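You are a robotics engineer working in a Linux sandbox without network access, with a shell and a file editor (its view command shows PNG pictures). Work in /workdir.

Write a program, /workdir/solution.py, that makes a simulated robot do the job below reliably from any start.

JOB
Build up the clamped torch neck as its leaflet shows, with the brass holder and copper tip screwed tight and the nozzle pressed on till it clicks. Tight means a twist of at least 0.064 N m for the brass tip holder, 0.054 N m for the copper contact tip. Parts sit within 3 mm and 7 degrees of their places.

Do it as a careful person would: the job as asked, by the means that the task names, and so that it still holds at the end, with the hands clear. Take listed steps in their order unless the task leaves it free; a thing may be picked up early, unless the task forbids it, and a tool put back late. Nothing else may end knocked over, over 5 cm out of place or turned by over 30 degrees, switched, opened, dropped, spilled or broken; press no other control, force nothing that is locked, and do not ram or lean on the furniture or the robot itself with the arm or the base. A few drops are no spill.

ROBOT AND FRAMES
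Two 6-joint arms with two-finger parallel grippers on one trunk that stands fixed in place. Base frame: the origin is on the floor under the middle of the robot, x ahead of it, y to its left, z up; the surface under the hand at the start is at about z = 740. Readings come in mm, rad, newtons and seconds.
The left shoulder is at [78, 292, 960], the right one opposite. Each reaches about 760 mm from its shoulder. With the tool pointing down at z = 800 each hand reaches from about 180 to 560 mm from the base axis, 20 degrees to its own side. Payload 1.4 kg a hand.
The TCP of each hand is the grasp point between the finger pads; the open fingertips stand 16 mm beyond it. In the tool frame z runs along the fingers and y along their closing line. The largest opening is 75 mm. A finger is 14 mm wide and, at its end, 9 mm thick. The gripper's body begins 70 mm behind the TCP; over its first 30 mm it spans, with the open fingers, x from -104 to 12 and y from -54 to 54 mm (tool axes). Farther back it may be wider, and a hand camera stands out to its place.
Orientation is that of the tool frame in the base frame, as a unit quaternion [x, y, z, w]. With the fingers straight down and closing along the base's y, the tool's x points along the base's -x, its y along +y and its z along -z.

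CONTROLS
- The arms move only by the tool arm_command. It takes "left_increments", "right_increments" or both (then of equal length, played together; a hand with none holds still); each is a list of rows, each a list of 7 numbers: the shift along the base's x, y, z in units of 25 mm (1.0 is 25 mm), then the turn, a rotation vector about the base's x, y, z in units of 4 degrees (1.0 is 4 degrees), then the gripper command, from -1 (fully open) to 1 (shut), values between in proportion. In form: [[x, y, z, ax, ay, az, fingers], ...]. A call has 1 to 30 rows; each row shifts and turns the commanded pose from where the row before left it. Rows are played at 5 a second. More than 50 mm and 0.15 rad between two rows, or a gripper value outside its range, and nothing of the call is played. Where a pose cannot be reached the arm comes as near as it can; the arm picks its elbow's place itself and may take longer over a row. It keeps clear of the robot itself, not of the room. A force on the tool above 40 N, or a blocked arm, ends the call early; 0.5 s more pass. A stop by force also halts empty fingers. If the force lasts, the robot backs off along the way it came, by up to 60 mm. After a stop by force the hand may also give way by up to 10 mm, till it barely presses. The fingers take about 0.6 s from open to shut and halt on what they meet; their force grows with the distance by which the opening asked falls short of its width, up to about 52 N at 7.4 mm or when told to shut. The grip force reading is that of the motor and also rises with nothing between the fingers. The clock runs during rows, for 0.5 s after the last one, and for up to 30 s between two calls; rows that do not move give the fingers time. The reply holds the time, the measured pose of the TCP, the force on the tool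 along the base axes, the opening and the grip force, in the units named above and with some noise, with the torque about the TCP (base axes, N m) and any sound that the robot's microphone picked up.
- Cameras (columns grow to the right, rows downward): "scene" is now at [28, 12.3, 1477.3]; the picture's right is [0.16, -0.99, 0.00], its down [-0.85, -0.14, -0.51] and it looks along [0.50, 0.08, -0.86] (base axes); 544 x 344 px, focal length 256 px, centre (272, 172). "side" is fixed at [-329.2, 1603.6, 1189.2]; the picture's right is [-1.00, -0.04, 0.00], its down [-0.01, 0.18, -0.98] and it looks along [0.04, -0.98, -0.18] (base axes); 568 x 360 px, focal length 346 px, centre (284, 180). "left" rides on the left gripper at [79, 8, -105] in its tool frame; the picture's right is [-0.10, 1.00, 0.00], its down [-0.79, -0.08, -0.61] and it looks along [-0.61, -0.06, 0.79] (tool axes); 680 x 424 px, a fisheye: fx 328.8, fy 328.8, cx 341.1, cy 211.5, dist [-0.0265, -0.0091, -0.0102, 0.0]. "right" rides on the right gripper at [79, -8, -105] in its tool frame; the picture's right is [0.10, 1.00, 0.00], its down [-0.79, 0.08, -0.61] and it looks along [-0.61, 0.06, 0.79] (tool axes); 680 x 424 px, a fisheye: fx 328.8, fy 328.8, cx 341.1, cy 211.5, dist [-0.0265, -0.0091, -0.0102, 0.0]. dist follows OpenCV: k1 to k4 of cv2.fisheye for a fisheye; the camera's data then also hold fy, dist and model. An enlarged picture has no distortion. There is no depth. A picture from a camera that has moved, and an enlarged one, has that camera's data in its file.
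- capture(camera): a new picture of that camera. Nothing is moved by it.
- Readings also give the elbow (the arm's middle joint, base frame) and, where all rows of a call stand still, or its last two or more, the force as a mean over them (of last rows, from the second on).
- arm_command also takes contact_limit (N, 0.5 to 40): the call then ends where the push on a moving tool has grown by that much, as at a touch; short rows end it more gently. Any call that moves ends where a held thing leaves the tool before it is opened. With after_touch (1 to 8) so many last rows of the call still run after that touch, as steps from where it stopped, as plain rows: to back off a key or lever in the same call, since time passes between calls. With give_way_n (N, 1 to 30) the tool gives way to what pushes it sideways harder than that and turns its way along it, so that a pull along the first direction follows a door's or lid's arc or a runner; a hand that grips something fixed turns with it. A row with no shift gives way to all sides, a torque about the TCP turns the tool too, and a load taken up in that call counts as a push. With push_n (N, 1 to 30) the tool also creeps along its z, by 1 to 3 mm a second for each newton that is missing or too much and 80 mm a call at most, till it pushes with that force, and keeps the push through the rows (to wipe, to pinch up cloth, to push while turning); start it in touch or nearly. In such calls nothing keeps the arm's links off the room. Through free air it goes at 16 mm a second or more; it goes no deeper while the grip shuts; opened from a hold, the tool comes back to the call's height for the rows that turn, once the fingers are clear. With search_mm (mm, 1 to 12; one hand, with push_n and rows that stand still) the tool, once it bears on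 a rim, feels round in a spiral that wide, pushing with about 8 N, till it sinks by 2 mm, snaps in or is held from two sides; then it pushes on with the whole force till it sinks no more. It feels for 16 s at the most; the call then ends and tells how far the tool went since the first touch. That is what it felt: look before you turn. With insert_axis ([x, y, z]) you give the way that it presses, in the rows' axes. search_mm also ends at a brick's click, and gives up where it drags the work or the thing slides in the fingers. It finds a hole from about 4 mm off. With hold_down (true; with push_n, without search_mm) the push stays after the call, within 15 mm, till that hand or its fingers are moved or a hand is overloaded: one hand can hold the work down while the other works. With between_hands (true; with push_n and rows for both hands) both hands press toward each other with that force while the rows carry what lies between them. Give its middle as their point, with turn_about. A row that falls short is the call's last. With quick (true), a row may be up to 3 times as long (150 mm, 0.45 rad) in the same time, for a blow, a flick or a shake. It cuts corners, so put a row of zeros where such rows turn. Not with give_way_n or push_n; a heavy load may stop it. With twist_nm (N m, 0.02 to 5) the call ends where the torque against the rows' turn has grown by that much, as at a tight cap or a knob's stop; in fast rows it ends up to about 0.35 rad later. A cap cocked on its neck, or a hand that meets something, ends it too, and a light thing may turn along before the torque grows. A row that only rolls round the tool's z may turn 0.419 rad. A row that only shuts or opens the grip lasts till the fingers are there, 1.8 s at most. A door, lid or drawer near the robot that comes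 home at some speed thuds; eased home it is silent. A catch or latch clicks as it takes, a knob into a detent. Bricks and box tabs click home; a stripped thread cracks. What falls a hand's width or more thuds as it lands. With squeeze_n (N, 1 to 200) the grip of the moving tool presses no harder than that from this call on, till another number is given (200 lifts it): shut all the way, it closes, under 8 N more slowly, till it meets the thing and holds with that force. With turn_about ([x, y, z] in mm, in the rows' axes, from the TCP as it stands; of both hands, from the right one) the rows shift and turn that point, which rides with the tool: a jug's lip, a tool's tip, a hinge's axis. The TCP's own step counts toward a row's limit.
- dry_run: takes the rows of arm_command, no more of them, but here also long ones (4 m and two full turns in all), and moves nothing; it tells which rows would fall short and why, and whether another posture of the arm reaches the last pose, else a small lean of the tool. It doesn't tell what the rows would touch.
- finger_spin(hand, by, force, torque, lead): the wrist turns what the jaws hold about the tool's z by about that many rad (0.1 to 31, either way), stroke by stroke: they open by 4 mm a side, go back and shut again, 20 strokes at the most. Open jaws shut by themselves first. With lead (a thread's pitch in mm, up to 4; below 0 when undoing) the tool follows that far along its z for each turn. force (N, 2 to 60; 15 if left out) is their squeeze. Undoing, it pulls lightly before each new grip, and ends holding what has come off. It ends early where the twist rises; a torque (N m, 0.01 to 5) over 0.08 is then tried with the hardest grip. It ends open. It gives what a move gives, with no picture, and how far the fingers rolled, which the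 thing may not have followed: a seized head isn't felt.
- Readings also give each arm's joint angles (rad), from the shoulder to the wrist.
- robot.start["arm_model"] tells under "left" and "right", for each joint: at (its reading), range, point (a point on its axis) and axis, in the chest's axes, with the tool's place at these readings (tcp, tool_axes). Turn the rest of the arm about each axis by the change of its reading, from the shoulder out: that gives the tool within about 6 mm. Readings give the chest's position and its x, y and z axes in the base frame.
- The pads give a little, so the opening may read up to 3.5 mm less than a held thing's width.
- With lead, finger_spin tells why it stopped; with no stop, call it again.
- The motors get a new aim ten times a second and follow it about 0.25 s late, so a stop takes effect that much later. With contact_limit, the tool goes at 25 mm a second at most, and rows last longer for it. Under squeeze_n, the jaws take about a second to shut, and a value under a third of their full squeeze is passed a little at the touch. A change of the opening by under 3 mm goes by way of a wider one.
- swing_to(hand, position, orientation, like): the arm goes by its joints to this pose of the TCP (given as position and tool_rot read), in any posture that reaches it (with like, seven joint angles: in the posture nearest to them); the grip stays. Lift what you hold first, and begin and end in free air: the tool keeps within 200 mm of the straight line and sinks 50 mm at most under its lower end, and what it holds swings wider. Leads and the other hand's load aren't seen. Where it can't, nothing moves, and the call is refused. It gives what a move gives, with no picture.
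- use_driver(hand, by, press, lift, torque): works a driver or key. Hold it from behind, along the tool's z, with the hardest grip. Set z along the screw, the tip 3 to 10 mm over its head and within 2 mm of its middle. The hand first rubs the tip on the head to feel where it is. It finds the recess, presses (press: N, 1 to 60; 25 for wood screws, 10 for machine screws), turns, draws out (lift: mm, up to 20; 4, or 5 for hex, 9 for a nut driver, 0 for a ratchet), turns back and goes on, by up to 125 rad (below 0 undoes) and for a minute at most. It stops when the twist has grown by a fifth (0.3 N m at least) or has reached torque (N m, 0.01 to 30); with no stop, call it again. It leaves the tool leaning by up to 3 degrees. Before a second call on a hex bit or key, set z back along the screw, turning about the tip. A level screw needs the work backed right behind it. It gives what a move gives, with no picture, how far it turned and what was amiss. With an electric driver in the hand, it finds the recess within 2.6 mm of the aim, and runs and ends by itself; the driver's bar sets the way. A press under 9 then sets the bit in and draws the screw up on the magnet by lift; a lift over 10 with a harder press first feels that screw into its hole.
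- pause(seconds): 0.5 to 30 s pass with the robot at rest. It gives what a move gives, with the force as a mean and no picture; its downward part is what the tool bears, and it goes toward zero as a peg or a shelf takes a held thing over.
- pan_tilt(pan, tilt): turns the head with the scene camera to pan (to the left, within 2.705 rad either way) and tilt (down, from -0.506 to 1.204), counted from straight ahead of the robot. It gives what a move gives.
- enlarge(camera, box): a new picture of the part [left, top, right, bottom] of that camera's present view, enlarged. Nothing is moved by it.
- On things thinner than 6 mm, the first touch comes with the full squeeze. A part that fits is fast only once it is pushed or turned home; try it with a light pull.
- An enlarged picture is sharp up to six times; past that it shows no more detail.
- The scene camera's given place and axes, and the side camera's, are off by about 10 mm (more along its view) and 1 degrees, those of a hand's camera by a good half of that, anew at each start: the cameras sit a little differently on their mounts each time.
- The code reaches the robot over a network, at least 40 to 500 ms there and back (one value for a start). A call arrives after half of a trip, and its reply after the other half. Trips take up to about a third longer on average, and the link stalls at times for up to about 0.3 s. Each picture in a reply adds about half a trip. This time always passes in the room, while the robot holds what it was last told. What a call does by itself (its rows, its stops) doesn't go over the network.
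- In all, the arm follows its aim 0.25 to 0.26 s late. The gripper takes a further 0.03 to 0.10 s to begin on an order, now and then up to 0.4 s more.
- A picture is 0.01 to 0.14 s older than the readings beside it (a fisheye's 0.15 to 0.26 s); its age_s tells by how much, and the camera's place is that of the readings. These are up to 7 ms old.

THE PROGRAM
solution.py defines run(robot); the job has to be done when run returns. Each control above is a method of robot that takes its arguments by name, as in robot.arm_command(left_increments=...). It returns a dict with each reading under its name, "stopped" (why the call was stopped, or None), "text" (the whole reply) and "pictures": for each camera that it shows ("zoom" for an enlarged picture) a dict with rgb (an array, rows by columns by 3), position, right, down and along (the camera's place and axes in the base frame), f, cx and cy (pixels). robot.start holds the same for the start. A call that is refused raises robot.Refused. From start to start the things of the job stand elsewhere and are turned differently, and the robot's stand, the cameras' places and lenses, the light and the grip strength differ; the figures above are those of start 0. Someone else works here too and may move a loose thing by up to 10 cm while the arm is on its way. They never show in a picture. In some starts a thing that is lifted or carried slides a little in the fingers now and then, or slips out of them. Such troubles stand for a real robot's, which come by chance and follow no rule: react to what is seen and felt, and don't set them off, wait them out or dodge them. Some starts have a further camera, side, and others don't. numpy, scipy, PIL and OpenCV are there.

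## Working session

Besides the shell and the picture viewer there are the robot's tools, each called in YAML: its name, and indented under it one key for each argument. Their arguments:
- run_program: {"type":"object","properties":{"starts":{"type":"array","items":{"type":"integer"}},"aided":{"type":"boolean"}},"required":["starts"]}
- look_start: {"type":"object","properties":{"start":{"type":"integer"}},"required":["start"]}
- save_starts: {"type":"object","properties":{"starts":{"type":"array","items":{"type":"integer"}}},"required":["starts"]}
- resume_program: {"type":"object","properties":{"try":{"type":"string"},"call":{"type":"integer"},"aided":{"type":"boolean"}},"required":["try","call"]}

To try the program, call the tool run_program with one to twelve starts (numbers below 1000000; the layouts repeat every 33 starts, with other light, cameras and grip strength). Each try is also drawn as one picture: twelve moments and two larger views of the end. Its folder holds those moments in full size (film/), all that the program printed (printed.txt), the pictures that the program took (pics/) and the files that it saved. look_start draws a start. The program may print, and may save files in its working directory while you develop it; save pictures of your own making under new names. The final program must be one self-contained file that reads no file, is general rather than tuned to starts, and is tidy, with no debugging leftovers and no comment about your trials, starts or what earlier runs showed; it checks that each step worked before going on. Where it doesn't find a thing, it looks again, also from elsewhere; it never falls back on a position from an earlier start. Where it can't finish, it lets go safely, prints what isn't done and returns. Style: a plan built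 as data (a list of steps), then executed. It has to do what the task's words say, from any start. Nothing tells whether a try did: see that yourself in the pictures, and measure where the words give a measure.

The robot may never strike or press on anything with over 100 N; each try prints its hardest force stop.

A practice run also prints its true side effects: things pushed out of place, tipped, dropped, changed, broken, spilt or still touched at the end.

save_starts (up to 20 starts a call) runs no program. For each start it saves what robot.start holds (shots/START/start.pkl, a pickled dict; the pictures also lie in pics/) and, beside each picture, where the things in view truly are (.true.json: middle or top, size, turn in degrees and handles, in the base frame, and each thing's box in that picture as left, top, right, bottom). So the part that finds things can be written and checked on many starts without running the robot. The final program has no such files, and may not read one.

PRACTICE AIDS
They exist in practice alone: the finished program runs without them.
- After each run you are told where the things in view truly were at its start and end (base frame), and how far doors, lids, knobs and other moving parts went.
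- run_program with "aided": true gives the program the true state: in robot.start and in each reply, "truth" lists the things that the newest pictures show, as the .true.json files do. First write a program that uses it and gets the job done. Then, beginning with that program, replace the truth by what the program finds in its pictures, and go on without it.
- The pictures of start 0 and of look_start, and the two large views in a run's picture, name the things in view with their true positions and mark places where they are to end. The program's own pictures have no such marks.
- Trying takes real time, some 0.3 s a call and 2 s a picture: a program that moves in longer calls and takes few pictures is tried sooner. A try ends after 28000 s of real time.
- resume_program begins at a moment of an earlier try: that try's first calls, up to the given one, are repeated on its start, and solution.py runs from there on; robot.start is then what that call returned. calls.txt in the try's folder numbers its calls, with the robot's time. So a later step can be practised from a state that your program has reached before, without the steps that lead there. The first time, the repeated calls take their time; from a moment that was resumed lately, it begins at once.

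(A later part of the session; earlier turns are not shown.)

```bash
cd /workdir && cat src/e_*.py src/f_*.py
```

```text
# ---------------------------------------------------------------- the parts, the bench, and what a hand must keep clear of

TABLE, NECK_HEIGHT = 740.0, 143.0


class Trouble(Exception):
    """A step did not work out."""


@dataclass(eq=False)
class Part:
    """A part of the torch. Its frame sits in the middle of its foot, with z along its axis."""
    name: str
    shape: object
    width: float
    length: float
    band: tuple         # the stretch of its length that has the full width
    low: float          # how far over its foot the fingertips grip it best
    tint: tuple         # log(red / green) and log(green / blue) against the table's grey
    reversible: bool
    mouth: float        # where its foot meets what it goes on; this and the next are heights over the neck's top face
    loose: float        # where it comes to rest by its own weight
    seat: float         # where it ends
    way: tuple          # how its foot goes on, as (mm forwards, mm over the mouth, degrees leaning back)
    pose: np.ndarray = None     # where it was last seen; None while it is held or lost
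    mounted: bool = False

    @property
    def radius(self):
        return self.width / 2 / (np.cos(30 * DEG) if self.shape is HOLDER else 1)

    def middle(self, pose):
        return carry(pose, [0, 0, self.length / 2])

    def about(self, middle, R):
        """The pose with this middle and attitude."""
        return frame(middle - R[:, 2] * self.length / 2, R)

    def ends(self, pose):
        return carry(pose, [[0, 0, 0], [0, 0, self.length]])

    def skin(self, depth=0.0):
        """Points just under the outer surface."""
        rim = circle(1, 0, 1)[2] * (self.width / 2 - depth)
        return np.vstack([rim + z * UP for z in np.linspace(self.band[0] + depth, self.band[1] - depth, 4)])

    def spheres(self):
        size = min(self.radius, self.length / 2, 6.0)
        rim = circle(1, 0, 1)[2][::2] * (self.radius - size)
        heights = np.linspace(size, self.length - size, int(self.length / 10) + 2)
        return np.array([np.r_[p + z * UP, size] for z in heights for p in rim])

    def depth(self, R):
        """How far its lowest point is below its middle, in this attitude."""
        return -((np.vstack([self.skin(), self.ends(frame())]) - self.length / 2 * UP) @ R[2]).min()

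    def spins(self):
        """Turns about its axis that change its outline."""
        return [rotation(a * DEG * UP) for a in ((0, 20, -20) if self.shape is HOLDER else (0,))]

    def attitudes(self, tilt):
        """The ways in which it can rest with its axis at this angle from upright."""
        if tilt in (0, 180):
            return [rotation([tilt * DEG, 0, 0]) @ R for R in self.spins()]
        headings = range(0, 180 if tilt == 90 and self.reversible else 360, 15 if tilt == 90 else 24)
        return [rotation(a * DEG * UP) @ rotation([0, tilt * DEG, 0]) for a in headings]


def hand_spheres(gap, sign):
    """Spheres (x, y, z, radius) that fill the fingers, the gripper's body and its camera, in the tool frame."""
    spheres = []
    for z, r in ((14.5, 1.6), (11, 2), (7, 2.4), (2, 2.9), (-4, 3.4), (-12, 4.3), (-22, 6.2), (-34, 8.5), (-47, 11), (-60, 13)):
        far = -88 if z == -60 else 1.03 * z - 21.5 + 1.4 * r
        spheres += [(x, side * (gap / 2 + r), z, r) for x in np.linspace(7 - r, far, 4) for side in (1, -1)]
    spheres += [(x, y, z, 19) for x in np.linspace(-88, -4, 5) for y in np.linspace(-38, 38, 4) for z in (-86, -112)]
    spheres += [(84, -8 * sign, -112, 24), (55, -4 * sign, -122, 18), (25, 0, -125, 22), (-44, 0, -160, 48)]
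    return np.array(spheres, float)


def placed(spheres, pose):
    return np.c_[carry(pose, spheres[:, :3]), spheres[:, 3]]


def outside(beyond):
    return np.linalg.norm(np.maximum(beyond, 0), axis=1) + np.minimum(beyond.max(1), 0)


def to_box(points, middle, half):
    return outside(abs(points - middle) - half)


def to_cylinder(points, radius, low, high):
    x, y, z = points.T
    return outside(np.c_[np.hypot(x, y) - radius, np.maximum(low - z, z - high)])


def to_rod(points, a, b, radius):
    a, along = np.array(a), np.subtract(b, a)
    nearest = a + np.clip((points - a) @ along / (along @ along), 0, 1)[:, None] * along
    return np.linalg.norm(points - nearest, axis=1) - radius


class Bench:
    """What is known of the bench: the neck's frame (x towards the leaflet), the peg board and the parts."""
    PEGS = ((-125, 8.7, 26), (0, 8.5, 18), (60, 6, 20), (125, 2.7, 18))
    STAND = ((50, 0, 830), (122, 440, 32))
    LEADS = ((-120, -700, -143), (125, 394, 22))

    def __init__(self, parts):
        self.parts, self.neck, self.board = parts, None, None

    @property
    def top(self):
        return self.neck[:3, 3]

    def spots(self, xs, ys):
        """Points on the table, from distances behind the neck and to its left."""
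        return carry(self.neck, [[x, y, -NECK_HEIGHT] for x in xs for y in ys])

    def stack(self, shown=None):
        """The neck with the parts that are on it."""
        return Stack([(NECK, frame())] + [(part.shape, inverse(self.neck) @ part.pose)
                                          for part in self.parts if part.mounted], shown)

    def scenery(self, neck=True):
        """Everything known that can hide something, as (shape, pose)."""
        things = [(PLATE, self.neck), (NECK, self.neck)] * neck + [(BOARD, self.board)]
        things += [(part.shape, part.pose) for part in self.parts if neck or not part.mounted]
        return [thing for thing in things if thing[1] is not None]

    def floor(self, point, R):
        """The height of what a part stands on that has its middle over this point; a leaning one reaches the table."""
        if 0.1 < abs(R[2, 2]) < 0.97:
            return TABLE
        if self.board is not None and (abs(carry(inverse(self.board), point)[:2]) < BOARD.limits[:2]).all():
            return TABLE + BOARD.length
        return TABLE + Plate.THICK * (abs(carry(inverse(self.neck), point) - Plate.CENTRE)[:2] < Plate.HALF).all()

    def distances(self, points, ignore=()):
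        """The distance of each point from the nearest solid thing."""
        local = carry(inverse(self.neck), points)
        found = [to_box(points, *self.STAND), to_box(local, *self.LEADS),
                 to_box(local, Plate.CENTRE + 5 * UP, np.r_[Plate.HALF, 5])]
        found += [to_rod(local, *rod) for rod in (Plate.BODY[0], Plate.BODY[1], Plate.BODY[3])]
        if NECK not in ignore:
            found += [to_cylinder(local, r, -52, top) for r, top in ((13.5, -28), (10, 0), (3, 8))]
        if self.board is not None:
            local = carry(inverse(self.board), points)
            found.append(to_box(local, 0, BOARD.limits[[0, 1, 4]]))
            found += [to_cylinder(local - [x, 0, 0], r, 0, top) for x, r, top in self.PEGS]
        found += [to_cylinder(carry(inverse(part.pose), points), part.radius, 0, part.length)
                  for part in self.parts if part.pose is not None and part.shape not in ignore]
        return np.minimum(np.min(found, 0) - 0.8, points[:, 2] - TABLE)

    def clearance(self, spheres, ignore=()):
        return (self.distances(spheres[:, :3], ignore) - spheres[:, 3]).min()

    def intrusion(self, spheres):
        """How deep spheres reach into the bench's back row, where the leaflet and the welding sets stand."""
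        x, y, z = carry(inverse(self.neck), spheres[:, :3]).T
        height, r = z + NECK_HEIGHT, spheres[:, 3]
        leaflet = np.min([x - 35 - 0.45 * height, 275 - height, 240 - y], 0) + r
        welders = np.min([x - 20, -240 - y, 320 - height], 0) + r
        return max(0.0, leaflet.max(), welders.max())


# ---------------------------------------------------------------- one arm with its hand and camera

RAISED = np.array([0.0, 0.0, 0.9, 1.5, 1.57, 0.0])
WIDE_OPEN, FULL_SQUEEZE = 75.0, 60.0


def quaternion_matrix(quaternion):
    x, y, z, w = unit(quaternion)
    cross = np.array([[0, -z, y], [z, 0, -x], [-y, x, 0]])
    return np.eye(3) + 2 * w * cross + 2 * cross @ cross


class Link:
    """The robot's controls, keeping the newest readings."""

    def __init__(self, robot):
        self.robot, self.readings = robot, dict(robot.start)

    def call(self, control, **arguments):
        try:
            reply = getattr(self.robot, control)(**arguments)
        except self.robot.Refused as refusal:
            raise Trouble(f"{control} was refused: {refusal}") from None
        self.readings.update(reply)
        return reply


class Arm:
    """Moves the point between the fingers to true poses, and takes pictures whose true poses are known."""

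    def __init__(self, link, side, bench):
        self.link, self.side, self.bench, self.chain = link, side, bench, Chain(side)
        self.lens = link.readings["pictures"][side]
        self.mount = inverse(self.motor_pose) @ camera_pose(self.lens)
        self.fingers = frame()          # the fingers' true frame in the tool frame, as the camera sees them
        self.slack = 0.0                # which side of its play the shoulder is on, -1 to 1
        self.shift = np.zeros(3)        # what the last look added to the learnt link errors
        self.lag = np.zeros(3)          # how far from the pose asked the motors come to rest
        self.asked = self.motor_pose    # the pose last asked of the motors
        self.opening = WIDE_OPEN        # the opening asked for
        self.sightings, self.uncertainty, self.calibrated = [], None, False
        self.load, self.hold = None, None   # the part in the hand and its pose in the fingers' frame

    def read(self, name):
        return np.array(self.link.readings[f"{self.side}_{name}"], float)

    @property
    def q(self):
        return np.delete(self.read("joint angles"), 2)

    @property
    def gap(self):
        return float(self.read("finger_gap"))

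    @property
    def motor_pose(self):
        return frame(self.read("position"), quaternion_matrix(self.read("tool_rot")))

    @property
    def correction(self):
        return frame(self.shift) @ self.chain.correction(self.q, self.slack)

    @property
    def pose(self):
        return self.correction @ self.motor_pose @ self.fingers

    @property
    def aim(self):
        """The true pose that the hand is meant to have."""
        return self.correction @ frame(self.lag) @ self.asked @ self.fingers

    def solve(self, pose, slack=0.0, rounds=4):
        return self.chain.solve(frame(-self.shift) @ pose @ inverse(self.fingers), slack, rounds)

    def reach(self, *poses):
        return min(headroom(self.solve(pose, rounds=1)[0]) for pose in poses)

    def outward(self, point):
        return heading(point - self.chain.shoulder)

    # -- moving

    def rows(self, aims):
        steps = [difference(b, a) for a, b in zip([self.asked] + aims, aims)]
        grip = float(np.clip(1 - 2 * self.opening / WIDE_OPEN, -1, 1))
        return [[*map(float, step[:3] / 25), *map(float, step[3:] / (4 * DEG)), grip] for step in steps]

    def play(self, aims, trim=0.0, **options):
        """Sends the motors through these poses, a row each; trim is how much of the final miss to make up for."""
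        aims = [frame(-self.lag) @ aim for aim in aims]
        rows, shoulder = self.rows(aims), [self.q[0]] + [self.chain.joints(aim)[0] for aim in aims[:-1]]
        for first in range(0, len(rows), 30):
            reply = self.link.call("arm_command", **{f"{self.side}_increments": rows[first:first + 30]}, **options)
            if reply["stopped"] or "out of reach" in reply["text"]:
                self.asked = self.motor_pose
                raise Trouble(f"the {self.side} arm stopped short: {reply['stopped'] or 'out of reach'}")
        for turn in np.diff(shoulder + [self.q[0]]):
            self.slack = float(np.clip(self.slack + turn / SHOULDER_PLAY, -1, 1))
        self.asked = aims[-1]
        self.lag = np.clip(self.lag + trim * (difference(self.motor_pose, self.asked)[:3] - self.lag), -12, 12)
        return reply

    def follow(self, poses, trim=0.0):
        aims, slack, shoulder = [], self.slack, self.q[0]
        for pose in poses:
            turn = self.solve(pose, slack)[0][0] - shoulder
            slack, shoulder = float(np.clip(slack + turn / SHOULDER_PLAY, -1, 1)), shoulder + turn
            aims.append(self.solve(pose, slack)[1])
        return self.play(aims, trim)

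    def line(self, goal, step=12.0, trim=0.0):
        start = self.aim
        way = difference(goal, start)
        count = int(max(np.linalg.norm(way[:3]) / step, np.linalg.norm(way[3:]) / 0.1)) + 1
        return self.follow([nudged(start, way * k / count) for k in range(1, count + 1)], trim)

    def settle(self, goal, step, tolerance=0.9):
        """Goes to a pose in free air and nudges the hand till the readings put it there."""
        for _ in range(4):
            self.line(goal, step, trim=0.5)
            if np.linalg.norm(difference(goal, self.pose)[:3]) < tolerance:
                return

    def open(self, opening):
        self.opening, self.load = min(opening, WIDE_OPEN), None
        self.play([frame(self.lag) @ self.asked] * 3)

    def shut(self, squeeze):
        self.opening = 0.0
        self.play([frame(self.lag) @ self.asked] * 6, squeeze_n=squeeze)

    def holds(self, part):
        return part.width - 4.5 < self.gap < 2 * part.radius + 1.5

    def joint_path(self, corners):
        path = []
        for a, b in zip([self.q] + corners, corners):
            count = int(max(abs(b - a).max() / 0.09, abs((b - a)[:3]).sum() / 0.065, abs((b - a)[1:4].sum()) / 0.08)) + 1
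            path += [a + (b - a) * k / count for k in range(1, count + 1)]
        return path

    def risk(self, path, margin):
        """How much closer than its ends allow, or than the margin, a path brings forearm, hand and load to things."""
        carried = hand_spheres(max(self.gap, self.opening), self.chain.sign)
        if self.load is not None:
            carried = np.vstack([carried, placed(self.load.spheres(), self.hold)])
        room, depth = [], []
        for q in [self.q] + path:
            frames = self.chain.frames(q, self.chain.errors)
            forearm = np.c_[np.linspace(frames[2][:3, 3], frames[3][:3, 3], 5), np.full(5, 50)]
            body = np.vstack([placed(carried, frame(self.shift) @ frames[6] @ self.fingers), forearm])
            room.append(self.bench.clearance(body))
            depth.append(self.bench.intrusion(body))
        rank = np.arange(len(room))
        wanted = np.minimum(margin, np.minimum(room[0] + 2 * rank, room[-1] + 2 * rank[::-1]))
        return max((wanted - room).max(), max(depth) - max(depth[0], depth[-1]))

    def travel(self, goal, margin=24.0):
        """Goes to a pose, or to six joint angles, by a way that is clear of everything known."""
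        end = self.solve(goal)[0] if np.ndim(goal) == 2 else goal
        if headroom(end) < 0:
            raise Trouble(f"the {self.side} arm cannot reach there")
        ways, random = [[end]], np.random.default_rng(len(self.sightings))
        for lift in (0.12, 0.25, 0.45):
            above = [q - lift * np.array([0, 1, 0, -0.6, 0, 0]) for q in (self.q, end)]
            ways += [[above[0], end], [above[1], end], above + [end]]
        ways += [[q + random.normal([0, -0.2, 0, 0, 0, 0], [0, 0.2, 0.2, 0.25, 0.15, 0.2]) for q in (self.q, end)] + [end]
                 for _ in range(60)]
        furthest_back = min(-0.35, self.q[1], end[1])
        for way in ways:
            path = self.joint_path(way)
            if all(headroom(q) >= 0 and q[1] >= furthest_back for q in way) and self.risk(path, margin) < 1.0:
                aims = [self.chain.frames(q)[6] for q in path]
                if self.possible(aims):
                    self.play(aims, trim=0.5)
                    return
        raise Trouble(f"there is no clear way for the {self.side} arm")

    def possible(self, aims):
        """Whether the robot expects to get through these poses without meeting itself."""
        stride = -(-len(aims) // 30)
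        rows = self.rows(aims[::-1][::stride][::-1])
        return "fall short" not in self.link.call("dry_run", **{f"{self.side}_increments": rows})["text"]

    def rise(self):
        """From where it starts, lifts the arm out of the head's view; it never swings outwards past straight ahead."""
        q = self.q
        corners = [np.r_[q[0], min(q[1], 0.1), 1.55, RAISED[3:5], q[5]], np.r_[q[0], RAISED[1:5], q[5]],
                   np.r_[min(q[0], 0), RAISED[1:]]]
        self.play([self.chain.frames(q)[6] for q in self.joint_path(corners)])

    def rest(self):
        if abs(self.q - RAISED)[1:].max() > 0.1:
            self.travel(RAISED)

    # -- looking

    def look(self, points, margin, neck=True):
        """An enlarged picture round these points, with the fingers and the known things as blockers."""
        local = carry(inverse(self.correction @ self.motor_pose @ self.mount), points)
        aside = np.linalg.norm(local[:, :2], axis=1, keepdims=True)
        angle = np.minimum(np.arctan2(aside, local[:, 2:]), 1.3)
        bent = angle * (1 + sum(k * angle ** (2 * n + 2) for n, k in enumerate(self.lens["dist"])))
        pixels = [self.lens["cx"], self.lens["cy"]] + self.lens["f"] * bent * local[:, :2] / aside
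        size = np.array(self.lens["rgb"].shape[1::-1])
        pad = margin * self.lens["f"] / np.linalg.norm(local.mean(0))
        side = np.minimum(np.maximum(np.ptp(pixels, axis=0) + 2 * pad, size / 6), size)
        corner = np.clip((pixels.min(0) + pixels.max(0) - side) / 2, 0, size - side)
        box = [int(n) for n in (*corner, *(corner + side))]
        picture = self.link.call("enlarge", camera=self.side, box=box)["pictures"]["zoom"]
        view = View(picture, self.correction @ camera_pose(picture), self.bench.scenery(neck))
        view.hand = view.pose @ inverse(self.mount) @ self.fingers
        view.blockers.append((Fingers(self.gap), view.hand))
        if self.load is not None:
            view.blockers.append((self.load.shape, view.hand @ self.hold))
        return view

    def find_fingers(self):
        """Measures where the fingertips are from the camera; gives whether they were seen."""
        view = self.look(carry(self.pose, [[0, s * (self.gap / 2 + 8), z] for s in (1, -1) for z in (16, -25)]), 14)
        view.blockers = []
        fit = locate(view, Fingers(self.gap), view.hand, spread(6, 0.3), 14)
        if fit.score > 0.6:
            self.fingers = self.fingers @ inverse(view.hand) @ fit.pose
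        return fit.score > 0.6

    def learn(self, view, fit):
        """Takes in a sighting of the neck and solves for the link errors anew."""
        noise = np.linalg.inv(fit.information + np.linalg.inv(spread(50, 30))) + spread(0.45, 0.18)
        on_tool = self.mount @ inverse(view.pose) @ fit.pose
        self.sightings.append((self.q - [SHOULDER_PLAY * self.slack, 0, 0, 0, 0, 0], on_tool, np.linalg.inv(noise)))
        chain, stiffness = self.chain, np.diag(self.chain.doubt.ravel() ** -2.0)
        for attempt in range(4):
            normal, pull = stiffness.copy(), -stiffness @ chain.errors.ravel()
            for q, seen_on_tool, weight in self.sightings:
                seen = chain.frames(q, chain.errors)[6] @ seen_on_tool
                miss, slopes = difference(self.bench.neck, seen), chain.slopes(q, seen[:3, 3])
                weight = weight / (1 + (miss @ weight @ miss / 15 if attempt > 1 else 0))
                normal, pull = normal + slopes.T @ weight @ slopes, pull + slopes.T @ weight @ miss
            chain.errors = chain.errors + np.linalg.solve(normal, pull).reshape(7, 6)
        self.uncertainty = np.linalg.inv(normal)
        self.shift = self.shift + self.bench.top - (self.correction @ self.motor_pose @ on_tool)[:3, 3]
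```

```bash
cd /workdir && cat src/g_*.py src/h_*.py src/i_*.py
```

```text
# ---------------------------------------------------------------- what a hand's camera measures

SEEN = 0.58     # the share of a shape's edges that must show


def facing(point, yaw, lean, back):
    """A hand pose whose camera sees the point between the fingertips, this far beyond them."""
    R = leaning(yaw, lean)
    return frame(point - back * R @ unit([-79, 0, 105]), R)


def sight_neck(arm, with_plate=False):
    """Looks at the neck and learns from it; gives whether it was seen."""
    bench, doubt = arm.bench, spread(30, 4)
    if arm.sightings:
        slopes = arm.chain.slopes(arm.q, bench.top)
        doubt = 4 * slopes @ arm.uncertainty @ slopes.T + spread(1.2, 0.4)
    radius, arm.shift = min(60.0, 3 + 1.5 * np.sqrt(np.diag(doubt)[:3].max())), np.zeros(3)
    close, bare = arm.look(carry(bench.neck, [[0, 0, 8], [0, 0, -38]]), radius + 14, neck=False), bench.stack(shown=1)
    fit = locate(close, bench.stack() if radius > 10 else bare, bench.neck, doubt, radius)
    if fit.score < SEEN:
        return False
    if with_plate:
        wide = arm.look(carry(fit.pose, Plate.CENTRE + [[0, 95, 0], [0, -95, 0]]), 50, neck=False)
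        top = fit.pose[:3, 3]
        turns = [turned(fit.pose, angle * DEG, top) for angle in range(-8, 9, 2)]
        starts = [frame(top, swing(moved[:3, :3] @ Plate.CENTRE, carry(moved, Plate.CENTRE) - top) @ moved[:3, :3])
                  for _, moved in candidates(wide, PLATE, turns, 14)[:3]]
        both = [Fit([(close, bare), (wide, PLATE)], bench.neck, doubt, start) for start in starts]
        fit = max([fit] + both, key=lambda found: (found is not fit and found.score > 0.7) + found.score)
    arm.learn(close, fit)
    return True


def calibrate(arm):
    """Learns an arm's errors from looks at the neck, first from afar and then from the postures of the work."""
    top, fingers_seen = arm.bench.top, False
    far = [(0, 15, 130), (35, 10, 110), (-35, 10, 110), (0, 30, 80), (20, 25, 170), (-20, 25, 170)]
    near = [(30, 40, 30), (-30, 40, 30), (-55, 55, 30), (0, 50, 30), (55, 55, 30)]
    arm.opening = 40.0
    for look in far + near:
        turn, lean, back = look
        if (look in far) != (len(arm.sightings) < 4) and not (look in near and len(arm.sightings) == 3):
            continue
        aim = top + (0 if look in far else 45) * UP
        poses = [facing(aim, arm.outward(top) + turn * DEG, lean * DEG, back + more) for more in (0, 25, 50, 90, 140, 200)]
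        spheres = hand_spheres(arm.opening, arm.chain.sign)
        poses = [pose for pose in poses if arm.reach(pose) > 0.08 and arm.bench.clearance(placed(spheres, pose)) > 25]
        if poses:
            arm.travel(poses[0], 24 if arm.sightings else 60)
            sight_neck(arm, look in far)
            fingers_seen = fingers_seen or arm.find_fingers()
    if len(arm.sightings) < 3 or not fingers_seen:
        raise Trouble(f"the {arm.side} hand's camera does not find the neck and its own fingers")
    arm.calibrated = True


def see_part(arm, part, pose, radius, tilt=1.2):
    """Fits a part that is within radius of a pose; if it looks odd, it may also be well tilted from there."""
    view = arm.look(part.ends(pose), radius + part.radius + 3)
    yaw = tilt if abs(pose[2, 2]) > 0.97 and part.shape is not HOLDER else 10
    fit = locate(view, part.shape, pose, spread(0.5 * radius, [tilt, tilt, yaw]), radius, part.spins())
    if fit.score < 0.75:
        tilts = [rotation(10 * DEG * axis) @ R for axis in circle(1, 0, 1)[2][::4] for R in part.spins()]
        other = locate(view, part.shape, pose, spread(radius, 10), radius + 4, tilts + part.spins())
        fit = other if other.score > fit.score + 0.1 else fit
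    fit.in_hand = inverse(view.hand) @ fit.pose
    return fit


def measure_hold(arm):
    """Checks that the hand still has its part, and measures how it lies between the fingers."""
    part = arm.load
    if not arm.holds(part):
        raise Trouble(f"the {part.name} is no longer between the fingers")
    for radius, tilt in ((3, 2.5), (12, 8)):
        fit = see_part(arm, part, arm.pose @ arm.hold, radius, tilt)
        if fit.score > (0.7 if radius == 3 else SEEN):
            arm.hold = fit.in_hand
            return
    raise Trouble(f"the {part.name} cannot be made out between the fingers")


def sight_loose(arm, part, radius):
    """Looks at a loose part and lines the hand's frame up with it."""
    leaning_over = 0.1 < abs(part.pose[2, 2]) < 0.97
    fit = see_part(arm, part, part.pose, radius, 5 if leaning_over else 1.2)
    if fit.score < SEEN:
        raise Trouble(f"the {part.name} is not where it was")
    middle, R = part.middle(part.pose), fit.pose[:3, :3]
    if middle[2] < TABLE + 70:
        middle[2] = arm.bench.floor(middle, R) + part.depth(R)
    arm.shift = arm.shift + middle - part.middle(fit.pose)
    part.pose = part.about(middle, R)


# ---------------------------------------------------------------- the head camera

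class Head:
    """Takes sharp pictures of the bench, pieced together from enlargements."""
    TILE = np.array([91, 57])

    def __init__(self, link):
        self.link, self.error = link, frame()

    def glance(self, point=None):
        """A wide picture, after turning to the point if one is given."""
        if point is not None:
            sight = point - self.link.readings["chest position"] - 515 * UP
            self.link.call("pan_tilt", pan=float(heading(sight)),
                           tilt=float(min(np.arctan2(-sight[2], np.hypot(*sight[:2])), 1.2)))
        picture = self.link.call("capture", camera="scene")["pictures"]["scene"]
        self.wide = View(picture, self.error @ camera_pose(picture))
        return self.wide

    def study(self, points):
        """A sharp picture that covers the space between these points."""
        size = np.array(self.wide.rgb.shape[1::-1])
        hull = cv2.convexHull(np.clip(self.wide.project(points), 0, size - 1).astype(np.float32))
        low, extent = hull.min((0, 1)), np.ptp(hull, axis=(0, 1))
        counts = np.ceil(extent / (self.TILE - 1)).astype(int)
        low = np.clip(low + (extent - counts * (self.TILE - 1)) / 2, 0, size - self.TILE).astype(int)
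        zoom = size[0] / self.TILE[0]
        centre = (self.wide.centre + 0.5 - low) * zoom
        rgb = np.zeros((*(counts * (self.TILE - 1) * zoom).astype(int)[::-1], 3), np.uint8)
        for cell in np.ndindex(*counts):
            corner = np.minimum(low + cell * (self.TILE - 1), size - self.TILE)
            square = (corner + self.TILE * [[0, 0], [1, 0], [1, 1], [0, 1]]).astype(np.float32)
            if cv2.intersectConvexConvex(hull, square)[0] > 0:
                tile = self.link.call("enlarge", camera="scene",
                                      box=[int(n) for n in (*corner, *(corner + self.TILE))])["pictures"]["zoom"]
                scale = self.wide.f * zoom / tile["f"]
                shift = centre - 0.5 - scale * (np.array([tile["cx"], tile["cy"]]) - 0.5)
                cv2.warpAffine(np.asarray(tile["rgb"]), np.c_[scale * np.eye(2), shift], rgb.shape[1::-1], rgb,
                               cv2.INTER_CUBIC, cv2.BORDER_TRANSPARENT)
        return View({"rgb": rgb, "f": self.wide.f * zoom, "cx": centre[0], "cy": centre[1]}, self.wide.pose, shrink=2)


def top_view(view, place, half, step):
    """The picture laid flat on the x-y plane of a frame, and the point that each of its cells shows."""
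    x, y = np.meshgrid(*(np.arange(-size, size + 1, step) for size in half), indexing="ij")
    points = carry(place, np.dstack([x, y, 0 * x]))
    ahead = (points - view.eye) @ view.pose[:3, 2] > 100
    pixels = np.where(ahead[..., None], view.project(points), -9).astype(np.float32)
    blur = max(0.3, 0.4 * step * view.f / np.linalg.norm(place[:3, 3] - view.eye))
    return cv2.remap(cv2.GaussianBlur(view.rgb, (0, 0), blur), pixels, None, cv2.INTER_LINEAR).astype(np.float32), points


def best_slabs(level, points, half, step, yaws, count):
    """Where a rectangle is higher in a top view's level than all that lies round it; the best places first."""
    reach = int((max(half) + 25) * 1.1 / step)
    cells = np.dstack(np.meshgrid(*[np.arange(-reach, reach + 1) * step] * 2, indexing="ij"))
    level = cv2.copyMakeBorder(level, *[reach] * 4, cv2.BORDER_REPLICATE)
    matches = []
    for yaw in yaws:
        beyond = abs(cells @ rotation(yaw * UP)[:2, :2]) - half
        near, inside = (beyond.max(-1) > 4) & (beyond.max(-1) < 25), beyond.max(-1) < 0
        ends = near & (beyond[..., np.argmin(half)] < 0)
        means = [cv2.matchTemplate(level, (area / area.sum()).astype(np.float32), cv2.TM_CCORR)
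                 for area in (inside, near & ~ends, ends)]
        matches.append(means[0] - 0.6 * means[1] - 0.4 * means[2])
    matches, found = np.array(matches), []
    for _ in range(count):
        turn, row, column = np.unravel_index(matches.argmax(), matches.shape)
        found.append((points[row, column], yaws[turn]))
        matches[:, np.linalg.norm(points - points[row, column], axis=-1) < 60] = -np.inf
    return found


def clamp_guesses(view):
    """Poses that the neck may have, from dark slabs on a light ground in a wide picture."""
    flat, points = top_view(view, frame([500, 0, TABLE + 5]), (400, 800), 5)
    level = flat.mean(-1)
    darkness = -np.minimum(level / np.percentile(level, 80), 1.0)
    slabs = best_slabs(darkness, points, Plate.HALF, 5, np.arange(-90, 91, 7.5) * DEG, 4)
    return [frame(point, rotation(yaw * UP)) @ frame(-Plate.CENTRE - 5 * UP) for point, yaw in slabs]


def fit_clamp(view, guess):
    """Fits the clamp's foot and the neck together."""
    foot = carry(guess, Plate.CENTRE)
    turns = [turned(guess, angle * DEG, foot) for angle in range(-12, 13, 2)]
    doubt = spread(25, [1.5, 1.5, 3])
    start = Fit([(view, PLATE)], candidates(view, PLATE, turns, 30)[0][1], doubt).pose
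    top = locate(view, NECK, start, spread(8, 1.5), 9).pose
    start = frame(top[:3, 3], swing(carry(start, Plate.CENTRE) - start[:3, 3], carry(start, Plate.CENTRE) - top[:3, 3])
                  @ start[:3, :3])
    return Fit([(view, PLATE), (view, NECK)], frame(start[:3, 3], rotation(heading(start[:3, 0]) * UP)), doubt, start)


def levelling(view, neck):
    """What corrects a camera's pose so that the neck, as it sees it, stands upright on the table."""
    R = swing(neck[:3, 2], UP)
    error = frame(view.eye - R @ view.eye, R)
    return raised(error, TABLE + NECK_HEIGHT - (error @ neck)[2, 3])


def find_board(view, neck):
    """The pose of the blue peg board, with x towards the end of the thin peg; None if it does not show."""
    flat, points = top_view(view, neck @ frame([-140, -30, BOARD.length - NECK_HEIGHT]), (180, 300), 3)
    blue = np.clip(3 * np.log((flat[..., 2] + 10) / (flat[..., 0] + 10)) - 0.6, 0, 1)
    (point, yaw), = best_slabs(blue, points, (28, 160), 3, np.arange(-45, 46, 2.5) * DEG, 1)
    guess = frame(point - BOARD.length * UP, rotation((yaw - np.pi / 2) * UP) @ neck[:3, :3])
    doubt = spread([5, 5, 0.2], [0.1, 0.1, 2])
    fit = Fit([(view, BOARD)], guess, doubt, candidates(view, BOARD, [guess], 8)[0][1])
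    if fit.score < 0.55:
        return None
    hole, peg = (top_view(view, fit.pose @ frame([x, 0, BOARD.length]), (2, 2), 1)[0].mean() for x in (-60, 60))
    return fit.pose if hole < peg else turned(fit.pose, np.pi, fit.pose[:3, 3])


# ---------------------------------------------------------------- finding loose parts in a picture

class Finder:
    """Searches one picture for parts that rest on the bench."""
    CELL = 80.0

    def __init__(self, view, bench):
        self.view, self.bench = view, bench
        colour = np.log(view.small + 4)
        tints = colour[..., :2] - colour[..., 1:]
        plain = (np.linalg.norm(tints, axis=-1) < 0.25) & (view.small.mean(-1) > np.percentile(view.small, 80) * 0.6)
        self.tints = tints - (np.median(tints[plain], 0) if plain.any() else 0)
        self.field, self.alike = view.field, None

    def likeness(self, points):
        """How well the colour at each point is that of the part sought, 0 to 1."""
        cells = ((self.view.project(points)[None] + 0.5) / self.view.shrink - 0.5).astype(np.float32)
        return cv2.remap(self.alike, cells, None, cv2.INTER_LINEAR)[0]

    def resting(self, part, pose):
        """The pose on the same line of sight at which the part touches what is under it."""
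        eye, R = self.view.eye, pose[:3, :3]
        sight = part.middle(pose) - eye
        for floor in (TABLE + BOARD.length, TABLE + Plate.THICK, TABLE):
            middle = eye + sight * (floor + part.depth(R) - eye[2]) / sight[2]
            if self.bench.floor(middle, R) == floor:
                break
        return part.about(middle, R)

    def merit(self, part, fit):
        whole = len(self.view.outline(part.shape, fit.pose, whole=True, hidden=True)[0])
        colour = np.percentile(self.likeness(carry(fit.pose, part.skin(1.2))), 60)
        return fit.score * min(1.0, 1.6 * fit.count / whole) * min(1.0, 1.5 * colour)

    def attend(self, part):
        """Keeps only those edges in the picture's edge field that lie by the part's colour and on no known thing."""
        off = 0 * self.tints if part.tint is None else (self.tints - part.tint) / (0.14 + 0.3 * np.abs(part.tint))
        self.alike = np.exp(-(off ** 2).sum(-1) / 2).astype(np.float32)
        self.view.field = self.field * np.minimum(1, 1.5 * cv2.dilate(self.alike, np.ones((7, 7))))[..., None]
        self.view.blockers = self.bench.scenery()
        outlines = [carry(other.pose, np.vstack([other.skin(), other.skin(3) * [1, 1, 0] + other.length * UP]))
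                    for other in self.bench.parts if other is not part and other.pose is not None]
        outlines += [carry(self.bench.neck, np.vstack([circle(r, 0, 5)[0] + end for end in (a, b)]))
                     for a, b, r in Plate.BODY]
        for points in outlines:
            cells = (self.view.project(points) / self.view.shrink).astype(np.int32)
            cv2.fillConvexPoly(self.view.field, cv2.convexHull(cells), (0, 0))

    def find(self, part, places):
        """The best (merit, pose) of the part within half a cell of any of these places."""
        self.attend(part)
        steps = np.arange(-0.7, 0.71, 0.04) * self.CELL
        cell = np.array([[x, y, 12] for x in steps for y in steps])
        places = [place for place in places if self.view.shows(self.view.project(place), -20)
                  and np.sort(self.likeness(place + cell))[-2] > 0.5]
        best = 0.0, None
        for tilts, doubt, weight in (((0,), spread([3, 3, 0.7], [1, 1, 15]), 1.0),
                                     ((90,), spread([4, 4, 0.7], [1.5, 1.5, 10]), 0.95),
                                     ((25, 45, 68), spread([4, 4, 3], 12), 0.85)):
            if best[0] > 0.85 * weight:
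                break
            guesses = []
            for place in places:
                poses = [part.about(place + part.depth(R) * UP, R) for tilt in tilts for R in part.attitudes(tilt)]
                guesses += candidates(self.view, part.shape, poses, 0.75 * self.CELL)[:3]
            guesses = [(match * (0.2 + self.likeness(carry(pose, part.skin(1.2))).mean()), self.resting(part, pose))
                       for match, pose in guesses]
            for _, pose in sorted(guesses, key=lambda guess: -guess[0])[:5]:
                fit = Fit([(self.view, part.shape)], pose, doubt, rounds=((5, 20), (3, 10), (2.5, 1)))
                best = max(best, (weight * self.merit(part, fit), fit.pose), key=lambda found: found[0])
        return best
```

```bash
cd /workdir && cat exp.py dbg.py mk.sh v.sh last.sh t8.py t6.py solution.py; ls runs
```

```text
from dbg import *
IMS=[];VIEWS=[]
def grasp(part,spin,lean,low,beyond=3):
    R=leaning(spin,lean);h=low+16*np.cos(lean)+7*np.sin(lean)
    return frame([-beyond*np.cos(spin),-beyond*np.sin(spin),h],R)
def see(A,part,prior,cov,radius,keep=True):
    v=A.look(part.ends(prior),radius+part.radius+3)
    f=locate(v,part.shape,prior,cov,radius,[rotation(UP*a*DEG) for a in (0,20,-20)] if part.shape is HOLDER and radius>5 else [np.eye(3)])
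    if keep: IMS.append(draw(v,[(part.shape,f.pose)]));VIEWS.append((part.name,v,f.pose))
    return v,f
def tr(link,part):
    t=truth(link,part.name);return t and (t['centre'],t['yaw'],t['tilt'],t['foot_top_z'])
def see_hold(A,cov=spread(1.5,3)):
    part=A.load;v,f=see(A,part,A.pose@A.hold,cov,3);h=inverse(v.hand)@f.pose
    print('hold change',dd(h,A.hold),'score',round(f.score,2),f.count,'mid',part.middle(f.pose),'tilt',np.degrees(f.pose[:2,2]),'truth',tr(A.link,part));A.hold=h
def pick(A,part,lean,low,squeeze=15):
    b=A.bench;op=part.width+22
    def choose():
        best=None
        for s in np.arange(0,360,60 if part.shape is HOLDER else 10)*DEG+(30*DEG if part.shape is HOLDER else 0):
            G=grasp(part,s,lean,low);T=part.pose@G
            r=min(A.reach(T),A.reach(raised(T,35)))
            if r<0.05: continue
            c=min(b.clearance(A.spheres(raised(T,z),op)[A.spheres(T,op)[:,2]>part.pose[2,3]+8],[part.shape]) for z in (0,15,35))
            sc=min(c,12)+10*min(r,.4)
            if best is None or sc>best[0]: best=sc,G,c,r
        print('grasp',best[2:],show(part.pose@best[1]));return best[1]
    G=choose();A.opening=op
    A.travel(raised(part.pose@G,35))
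    v,f=see(A,part,part.pose,spread(10,[1,1,30]),15);print('seen',dd(f.pose,part.pose),f.score);part.pose=frame(f.pose[:3,3],rotation(UP*heading(f.pose[:3,0])))
    G=choose()
    A.line(raised(part.pose@G,8),10)
    v,f=see(A,part,part.pose,spread(1.5,[.7,.7,3]),3);print('seen',dd(f.pose,part.pose),f.score);part.pose=frame(f.pose[:3,3],rotation(UP*heading(f.pose[:3,0])))
    A.line(part.pose@G,4);print('miss',dd(A.pose,part.pose@G));A.settle(part.pose@G);print('miss',dd(A.pose,part.pose@G))
    A.hold=inverse(A.pose)@part.pose
    r=A.shut(squeeze);print('gap',A.gap,A.read('grasp_force'),A.read('force'),dd(A.pose,part.pose@G))
    A.load=part;part.pose=None;see_hold(A)
    A.line(raised(A.pose,20),8);see_hold(A)
def above(A,z,turn=0):
    """hand pose with the held part upright on the neck axis, its foot z over the top face"""
    top=A.bench.neck[:3,3];T=frame(top+z*UP)@inverse(A.hold)
    return turned(T,outward(A,top)+turn-heading(-T[:3,1][[1,0]]*[-1,1]),top)
def sight(A):
    b=A.bench;v=A.look(carry(b.neck,[[0,0,8],[0,0,-38]]),10);v.blockers=[x for x in v.blockers if x[0] is not NECK]
    f=locate(v,NECK,b.neck,spread(1.2,.5),4);print('neck',dd(f.pose,b.neck),round(f.score,2),f.count);IMS.append(draw(v,[(NECK,f.pose)]))
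    if f.score>.45: A.learn(v,f)
    return f
def st(A,tag=''):
    r=A.link.readings;P=A.pose@A.hold if A.hold is not None else A.pose
    print(tag,'foot',P[:3,3]-A.bench.neck[:3,3],'tilt',np.degrees(P[:2,2]),'yaw %.1f'%np.degrees(heading(P[:3,0])),'F',A.read('force'),'M',A.read('wrist_torque'),'gap',A.gap,A.read('grasp_force'),'|',r['stopped'],[l for l in r['text'].split('\n') if not l.startswith(('time','left','right_','chest','head','right joints','truth'))])
def done(cols=4):
    if IMS: sheet(IMS,cols,'ims.png')
    for _,v,_ in VIEWS: v.gradient=None
    class L: robot=None;readings={'time':0}
    save('views.pkl',Link.__new__(Link).__class__ and mklink(),VIEWS)
def mklink():
    l=Link.__new__(Link);l.robot=None;l.readings={'time':0};return l
def views(run):
    out=load(f'/workdir/runs/{run}/views.pkl',None)[1]
    for _,v,_ in out:
        w=View(dict(rgb=v.rgb,f=v.f,cx=0,cy=0),v.pose);v.gradient=w.gradient
    return out
def attempt(A,keys,z0,bias=0,side=0,turn=0):
    keys=[(o,z+z0,t) for o,z,t in keys];o,z,t=keys[0]
    A.line(at(A,o+bias,z+4,t,turn,side),3);goal=at(A,o+bias,z,t,turn,side);A.line(goal,1.2)
    e=difference(A.pose,goal)[:3];trim=frame(-e*[.5,.5,1])
    A.follow([trim@T for T in path(A,keys,turn,side,bias)]);return e,foot(A)
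def capture(A,keys,z0,trials,z_in,turn=0):
    for bias,side in trials:
        e,b=attempt(A,keys,z0,bias,side,turn)
        print(bias,side,e,b-[0,0,z0,0,0],'IN' if b[2]<z0+z_in else '--',A.read('force'),A.link.readings['stopped'] or '',extra(A.link) or '',end=' ')
        A.line(at(A,b[0],z0+6,keys[-1][2],turn,b[1]),2)
        print('out %.1f'%(foot(A)[2]-z0),end=' ')
        v,f=see(A,A.load,A.pose@A.hold,spread(3,8),3,False);h=inverse(v.hand)@f.pose;print('slid',np.round([np.linalg.norm(x) for x in dd(h,A.hold).reshape(2,3)],1),round(f.score,2));A.hold=h
def at(A,off,z,tilt,turn=0,side=0):
    top=A.bench.neck[:3,3];y=outward(A,top)+turn;h=np.array([np.cos(y),np.sin(y),0]);t=np.cross(UP,h)
    T=above(A,z,turn)
    return frame(off*h+side*t)@turned(T,-tilt*DEG,top+z*UP,t)
def path(A,keys,turn=0,side=0,bias=0,step=1.2):
    keys=np.array(keys,float);out=[]
    for a,b in zip(keys,keys[1:]):
        n=int(max(abs(b-a)/[step,step,2.5]))+1
        out+=[a+(b-a)*k/n for k in range(1,n+1)]
    return [at(A,o+bias,z,t,turn,side) for o,z,t in out]
def foot(A):
    top=A.bench.neck[:3,3];Rr=rotation(-outward(A,top)*UP);P=A.pose@A.hold
    return np.r_[Rr@(P[:3,3]-top),np.degrees((Rr@P[:3,2])[:2])]
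def extra(link): return [l for l in link.readings['text'].split('\n') if not l.startswith(('time','left','right_','chest','head','right joints','truth'))]
from lib import *
from PIL import Image
import pickle
np.set_printoptions(precision=2,suppress=True,linewidth=170)
def draw(view,items,zoom=1,crop=None,flip=True,gamma=0.75):
    im=cv2.resize(view.rgb,None,fx=zoom,fy=zoom,interpolation=cv2.INTER_CUBIC)
    im=(255*(im/255.)**gamma).astype(np.uint8);pts=[]
    for shape,pose in items:
        _,px,n=view.outline(shape,pose,0.6)
        if not len(px): continue
        d,w=[x[:,0] for x in view.edges_near(px,n,1.5)];pts.append(px)
        for uv,r,ww in zip(px,d,w):
            u,v=np.round((uv+.5)*zoom-.5).astype(int)
            cv2.circle(im,(int(u),int(v)),1 if zoom>1 else 0,(0,255,0) if abs(r)<1.2 and ww>.3 else (255,0,255),-1)
    if crop and pts:
        p=np.vstack(pts);c=((p.min(0)+p.max(0))/2*zoom).astype(int);w,h=crop
        im=np.pad(im,((h,h),(w,w),(0,0)))[c[1]+h-h//2:c[1]+h+h//2,c[0]+w-w//2:c[0]+w+w//2]
    return im[::-1,::-1] if flip else im
def sheet(ims,cols,path='/workdir/v/a.png'):
    h=max(i.shape[0] for i in ims);w=max(i.shape[1] for i in ims);rows=-(-len(ims)//cols)
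    W=np.zeros((rows*h,cols*w,3),np.uint8)
    for k,i in enumerate(ims): W[k//cols*h:k//cols*h+i.shape[0],k%cols*w:k%cols*w+i.shape[1]]=i
    Image.fromarray(W).save(path)
import lib,os,copy
NAMES={'ring':'insulator ring','holder':'brass tip holder','diffuser':'gas diffuser','tip':'copper contact tip','nozzle':'conical nozzle'}
def mkparts():
    return [Part('insulator ring',RING,29,12,True,-28,(0,12),(.83,.14)),Part('brass tip holder',HOLDER,12,26,True,0,(0,26),(.17,.65)),Part('gas diffuser',DIFFUSER,20,24,True,0,(0,24),(.03,.06)),Part('copper contact tip',TIP,10,34,False,18,(8,27),(.56,.46)),Part('conical nozzle',NOZZLE,27,76,False,-16,(0,54),None)]
def truth(link,name):
    return next((t for t in link.readings.get('truth',[]) if t['name']==name),None)
def from_truth(link,bench):
    for p in bench.parts:
        t=truth(link,p.name)
        if t and not p.mounted: p.pose=frame([*t['centre'][:2],t['foot_top_z'][0]],rotation(UP*t['yaw']*DEG))
    t=truth(link,'blue peg board')
    if t: bench.board=frame([*t['centre'][:2],740],rotation(UP*t['yaw']*DEG))
def save(name,link,*objs):
    r=link.robot;link.robot=None
    ids={id(getattr(lib,n)):n for n in('NECK','RING','HOLDER','DIFFUSER','TIP','NOZZLE')}
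    class P(pickle.Pickler):
        def persistent_id(s,o): return ids.get(id(o))
    P(open(name,'wb')).dump((link,)+objs);link.robot=r
    print('SAVED',name,'time',link.readings['time'])
def load(name,robot):
    class U(pickle.Unpickler):
        def persistent_load(s,n): return getattr(lib,n)
    o=U(open(name,'rb')).load();o[0].robot=robot
    if robot is not None: o[0].readings.update({k:v for k,v in robot.start.items() if k!='pictures'})
    for a in o:
        if isinstance(a,Arm) and not hasattr(a,'aim'): a.aim=a.motor_pose
    return o
def show(T): return f"{T[:3,3]} z{np.degrees(T[:2,2])} yaw {np.degrees(heading(T[:3,0])):.1f}"
def dd(a,b): return difference(a,b)*[1,1,1,57.3,57.3,57.3]
import json,glob
def picfile(path):
    p=json.load(open(path[:-4]+'.json'));p['rgb']=np.asarray(Image.open(path).convert('RGB'));return p
NECKS={0:(558,-25,0),1:(558,75,0),2:(558,75,0),3:(558,-25,0),5:(558,175,0),6:(508,25,0),8:(518,-59,-45),9:(518,-59,-45),10:(508,25,0),11:(589,-59,-45),12:(518,-59,-45),13:(483,-307,-45),14:(589,-59,-45),15:(508,75,0),16:(412,448,45),17:(558,25,0),18:(508,125,0),19:(589,-59,-45)}
def surveys(which=None):
    for n in which or NECKS:
        pics,T=pickle.load(open(sorted(glob.glob(f'/workdir/runs/03[012]_start{n}/survey.pkl'))[-1],'rb'))
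        yield n,[View(*p,shrink=2) for p in pics],T
#!/bin/bash
# lib.py = all sources; "mk.sh final" also makes it the solution
cd /workdir && cat src/*.py > lib.py && python -m py_compile lib.py && { [ "$1" = final ] && cp lib.py solution.py; true; }
#!/bin/bash
# shrink ims.png of the last run (or $2) into v/a.png
d=${2:-$(ls -d /workdir/runs/* | tail -1)}
python -c "
from PIL import Image
im=Image.open('$d/ims.png');s=${1:-0.45};im.resize((int(im.width*s),int(im.height*s)),Image.LANCZOS).save('/workdir/v/a.png')"
ls -d /workdir/runs/* | tail -${1:-1}
from dbg import *
import time,sys
H=pickle.load(open('heads.pkl','rb'));ims=[];out={}
for n,V,T in surveys([int(a) for a in sys.argv[1:]]):
    v=V[2];v.pose,neck,B=H[n];N=frame([*NECKS[n][:2],883],rotation(NECKS[n][2]*DEG*UP));M=N@inverse(neck)
    b=Bench(mkparts());b.neck,b.board=neck,B;F=Finder(v,b);t=time.time()
    places=carry(neck,[[x,y,-143] for x in np.arange(-260,30,80) for y in np.arange(-300,230,80)]);print(n,end=' ')
    for k in (0,3,1,4,2):
        p=b.parts[k];m,p.pose=F.find(p,places);tr=T.get(p.name)
        if p.pose is None: print('NONE',end=' ');continue
        e=carry(M,p.middle(p.pose))-tr['centre'] if tr else np.zeros(3)
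        print('| %.2f %3.0f %3.0f %3.0f t%2.0f/%2.0f'%(m,*e,tilt_of(p.pose)/DEG,tr['tilt'] if tr else -1),end=' ')
        ims.append(draw(v,[(p.shape,p.pose)],1,(100,100),False))
    print('%.1fs'%(time.time()-t));out[n]=b
sheet(ims,15)
class L: robot=None;readings={'time':0}
if len(sys.argv)==1: save('benches.pkl',L(),out)
from dbg import *
out={};D=[]
for n,V,T in surveys():
    N=frame([*NECKS[n][:2],883],rotation(NECKS[n][2]*DEG*UP));v=V[2];eye=v.eye.copy()
    f=fit_clamp(v,clamp_guesses(V[0])[0]);E=levelling(v,f.pose);v.pose=E@v.pose;neck=E@f.pose
    B=find_board(v,neck);t=T['blue peg board'];Bt=frame([*t['centre'][:2],740],rotation(t['yaw']*DEG*UP))
    g=Fit([(v,BOARD)],B,spread(8,[.1,.1,1]));D.append([v.eye[2]-eye[2],g.pose[2,3]-740])
    print(n,dd(N@inverse(neck)@B,Bt)[[0,1,5]],np.array(D[-1]),round(f.score,2),round(g.score,2));out[n]=(v.pose,neck,B)
print(np.mean(D,0),np.std(D,0))
pickle.dump(out,open('heads.pkl','wb'))
import sys; sys.path.insert(0,'/workdir')
from exp import *
REST=np.array([0,0,.9,1.5,1.57,0])
def pack(v): return dict(rgb=v.rgb,f=v.f,cx=v.centre[0]+.5,cy=v.centre[1]+.5),v.pose
def run(robot):
    link=Link(robot);bench=Bench(mkparts());T={t['name']:t for t in robot.start['truth']};H=Head(link)
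    for A in [Arm(link,side,bench) for side in ('left','right')]:
        q=A.q;way=[np.r_[q[0],min(q[1],.1),1.55,1.5,1.57,q[5]],np.r_[q[0],REST[1:5],q[5]],np.r_[min(q[0],0),REST[1:]]]
        aims=[A.chain.frames(q)[6] for q in A.joint_path(way)]
        ok=A.possible(aims);s=A.play(aims)['stopped']
        if s or not ok or abs(A.q-way[-1]).max()>.05: print(A.side,ok,s,A.q-way[-1])
    up=lambda:T.update({t['name']:t for t in link.readings['truth']})
    pics=[pack(H.glance())];up()
    b=T['blue peg board'];B=frame([*b['centre'][:2],750],rotation(UP*wrapped(b['yaw']*DEG+np.pi/2,np.pi)))
    pics.append(pack(H.glance(carry(B,[50,0,0]))));up()
    pics.append(pack(H.study(carry(B,[[x,y,0] for x in(-130,250) for y in(-300,330)]+[[170,y,150] for y in (-100,150)]))))
    pickle.dump((pics,T),open('survey.pkl','wb'))
002_start0
003_start0
004_start0
005_start0
006_start0
006_start33
007_start0
008_start0
009_start0
010_start0
011_start0
012_start0
013_start0
014_start0
015_start0
016_start0
017_start0
018_start0
019_start0
020_start0
021_start0
022_start0
023_start0
024_start0
025_start0
026_start0
027_start0
028_start0
028_start11
028_start12
028_start13
028_start16
028_start18
028_start6
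028_start8
029_start13
030_start16
031_start0
031_start1
031_start10
031_start11
031_start12
031_start13
031_start2
031_start3
031_start5
031_start6
031_start8
031_start9
032_start14
032_start15
032_start17
032_start18
032_start19
```

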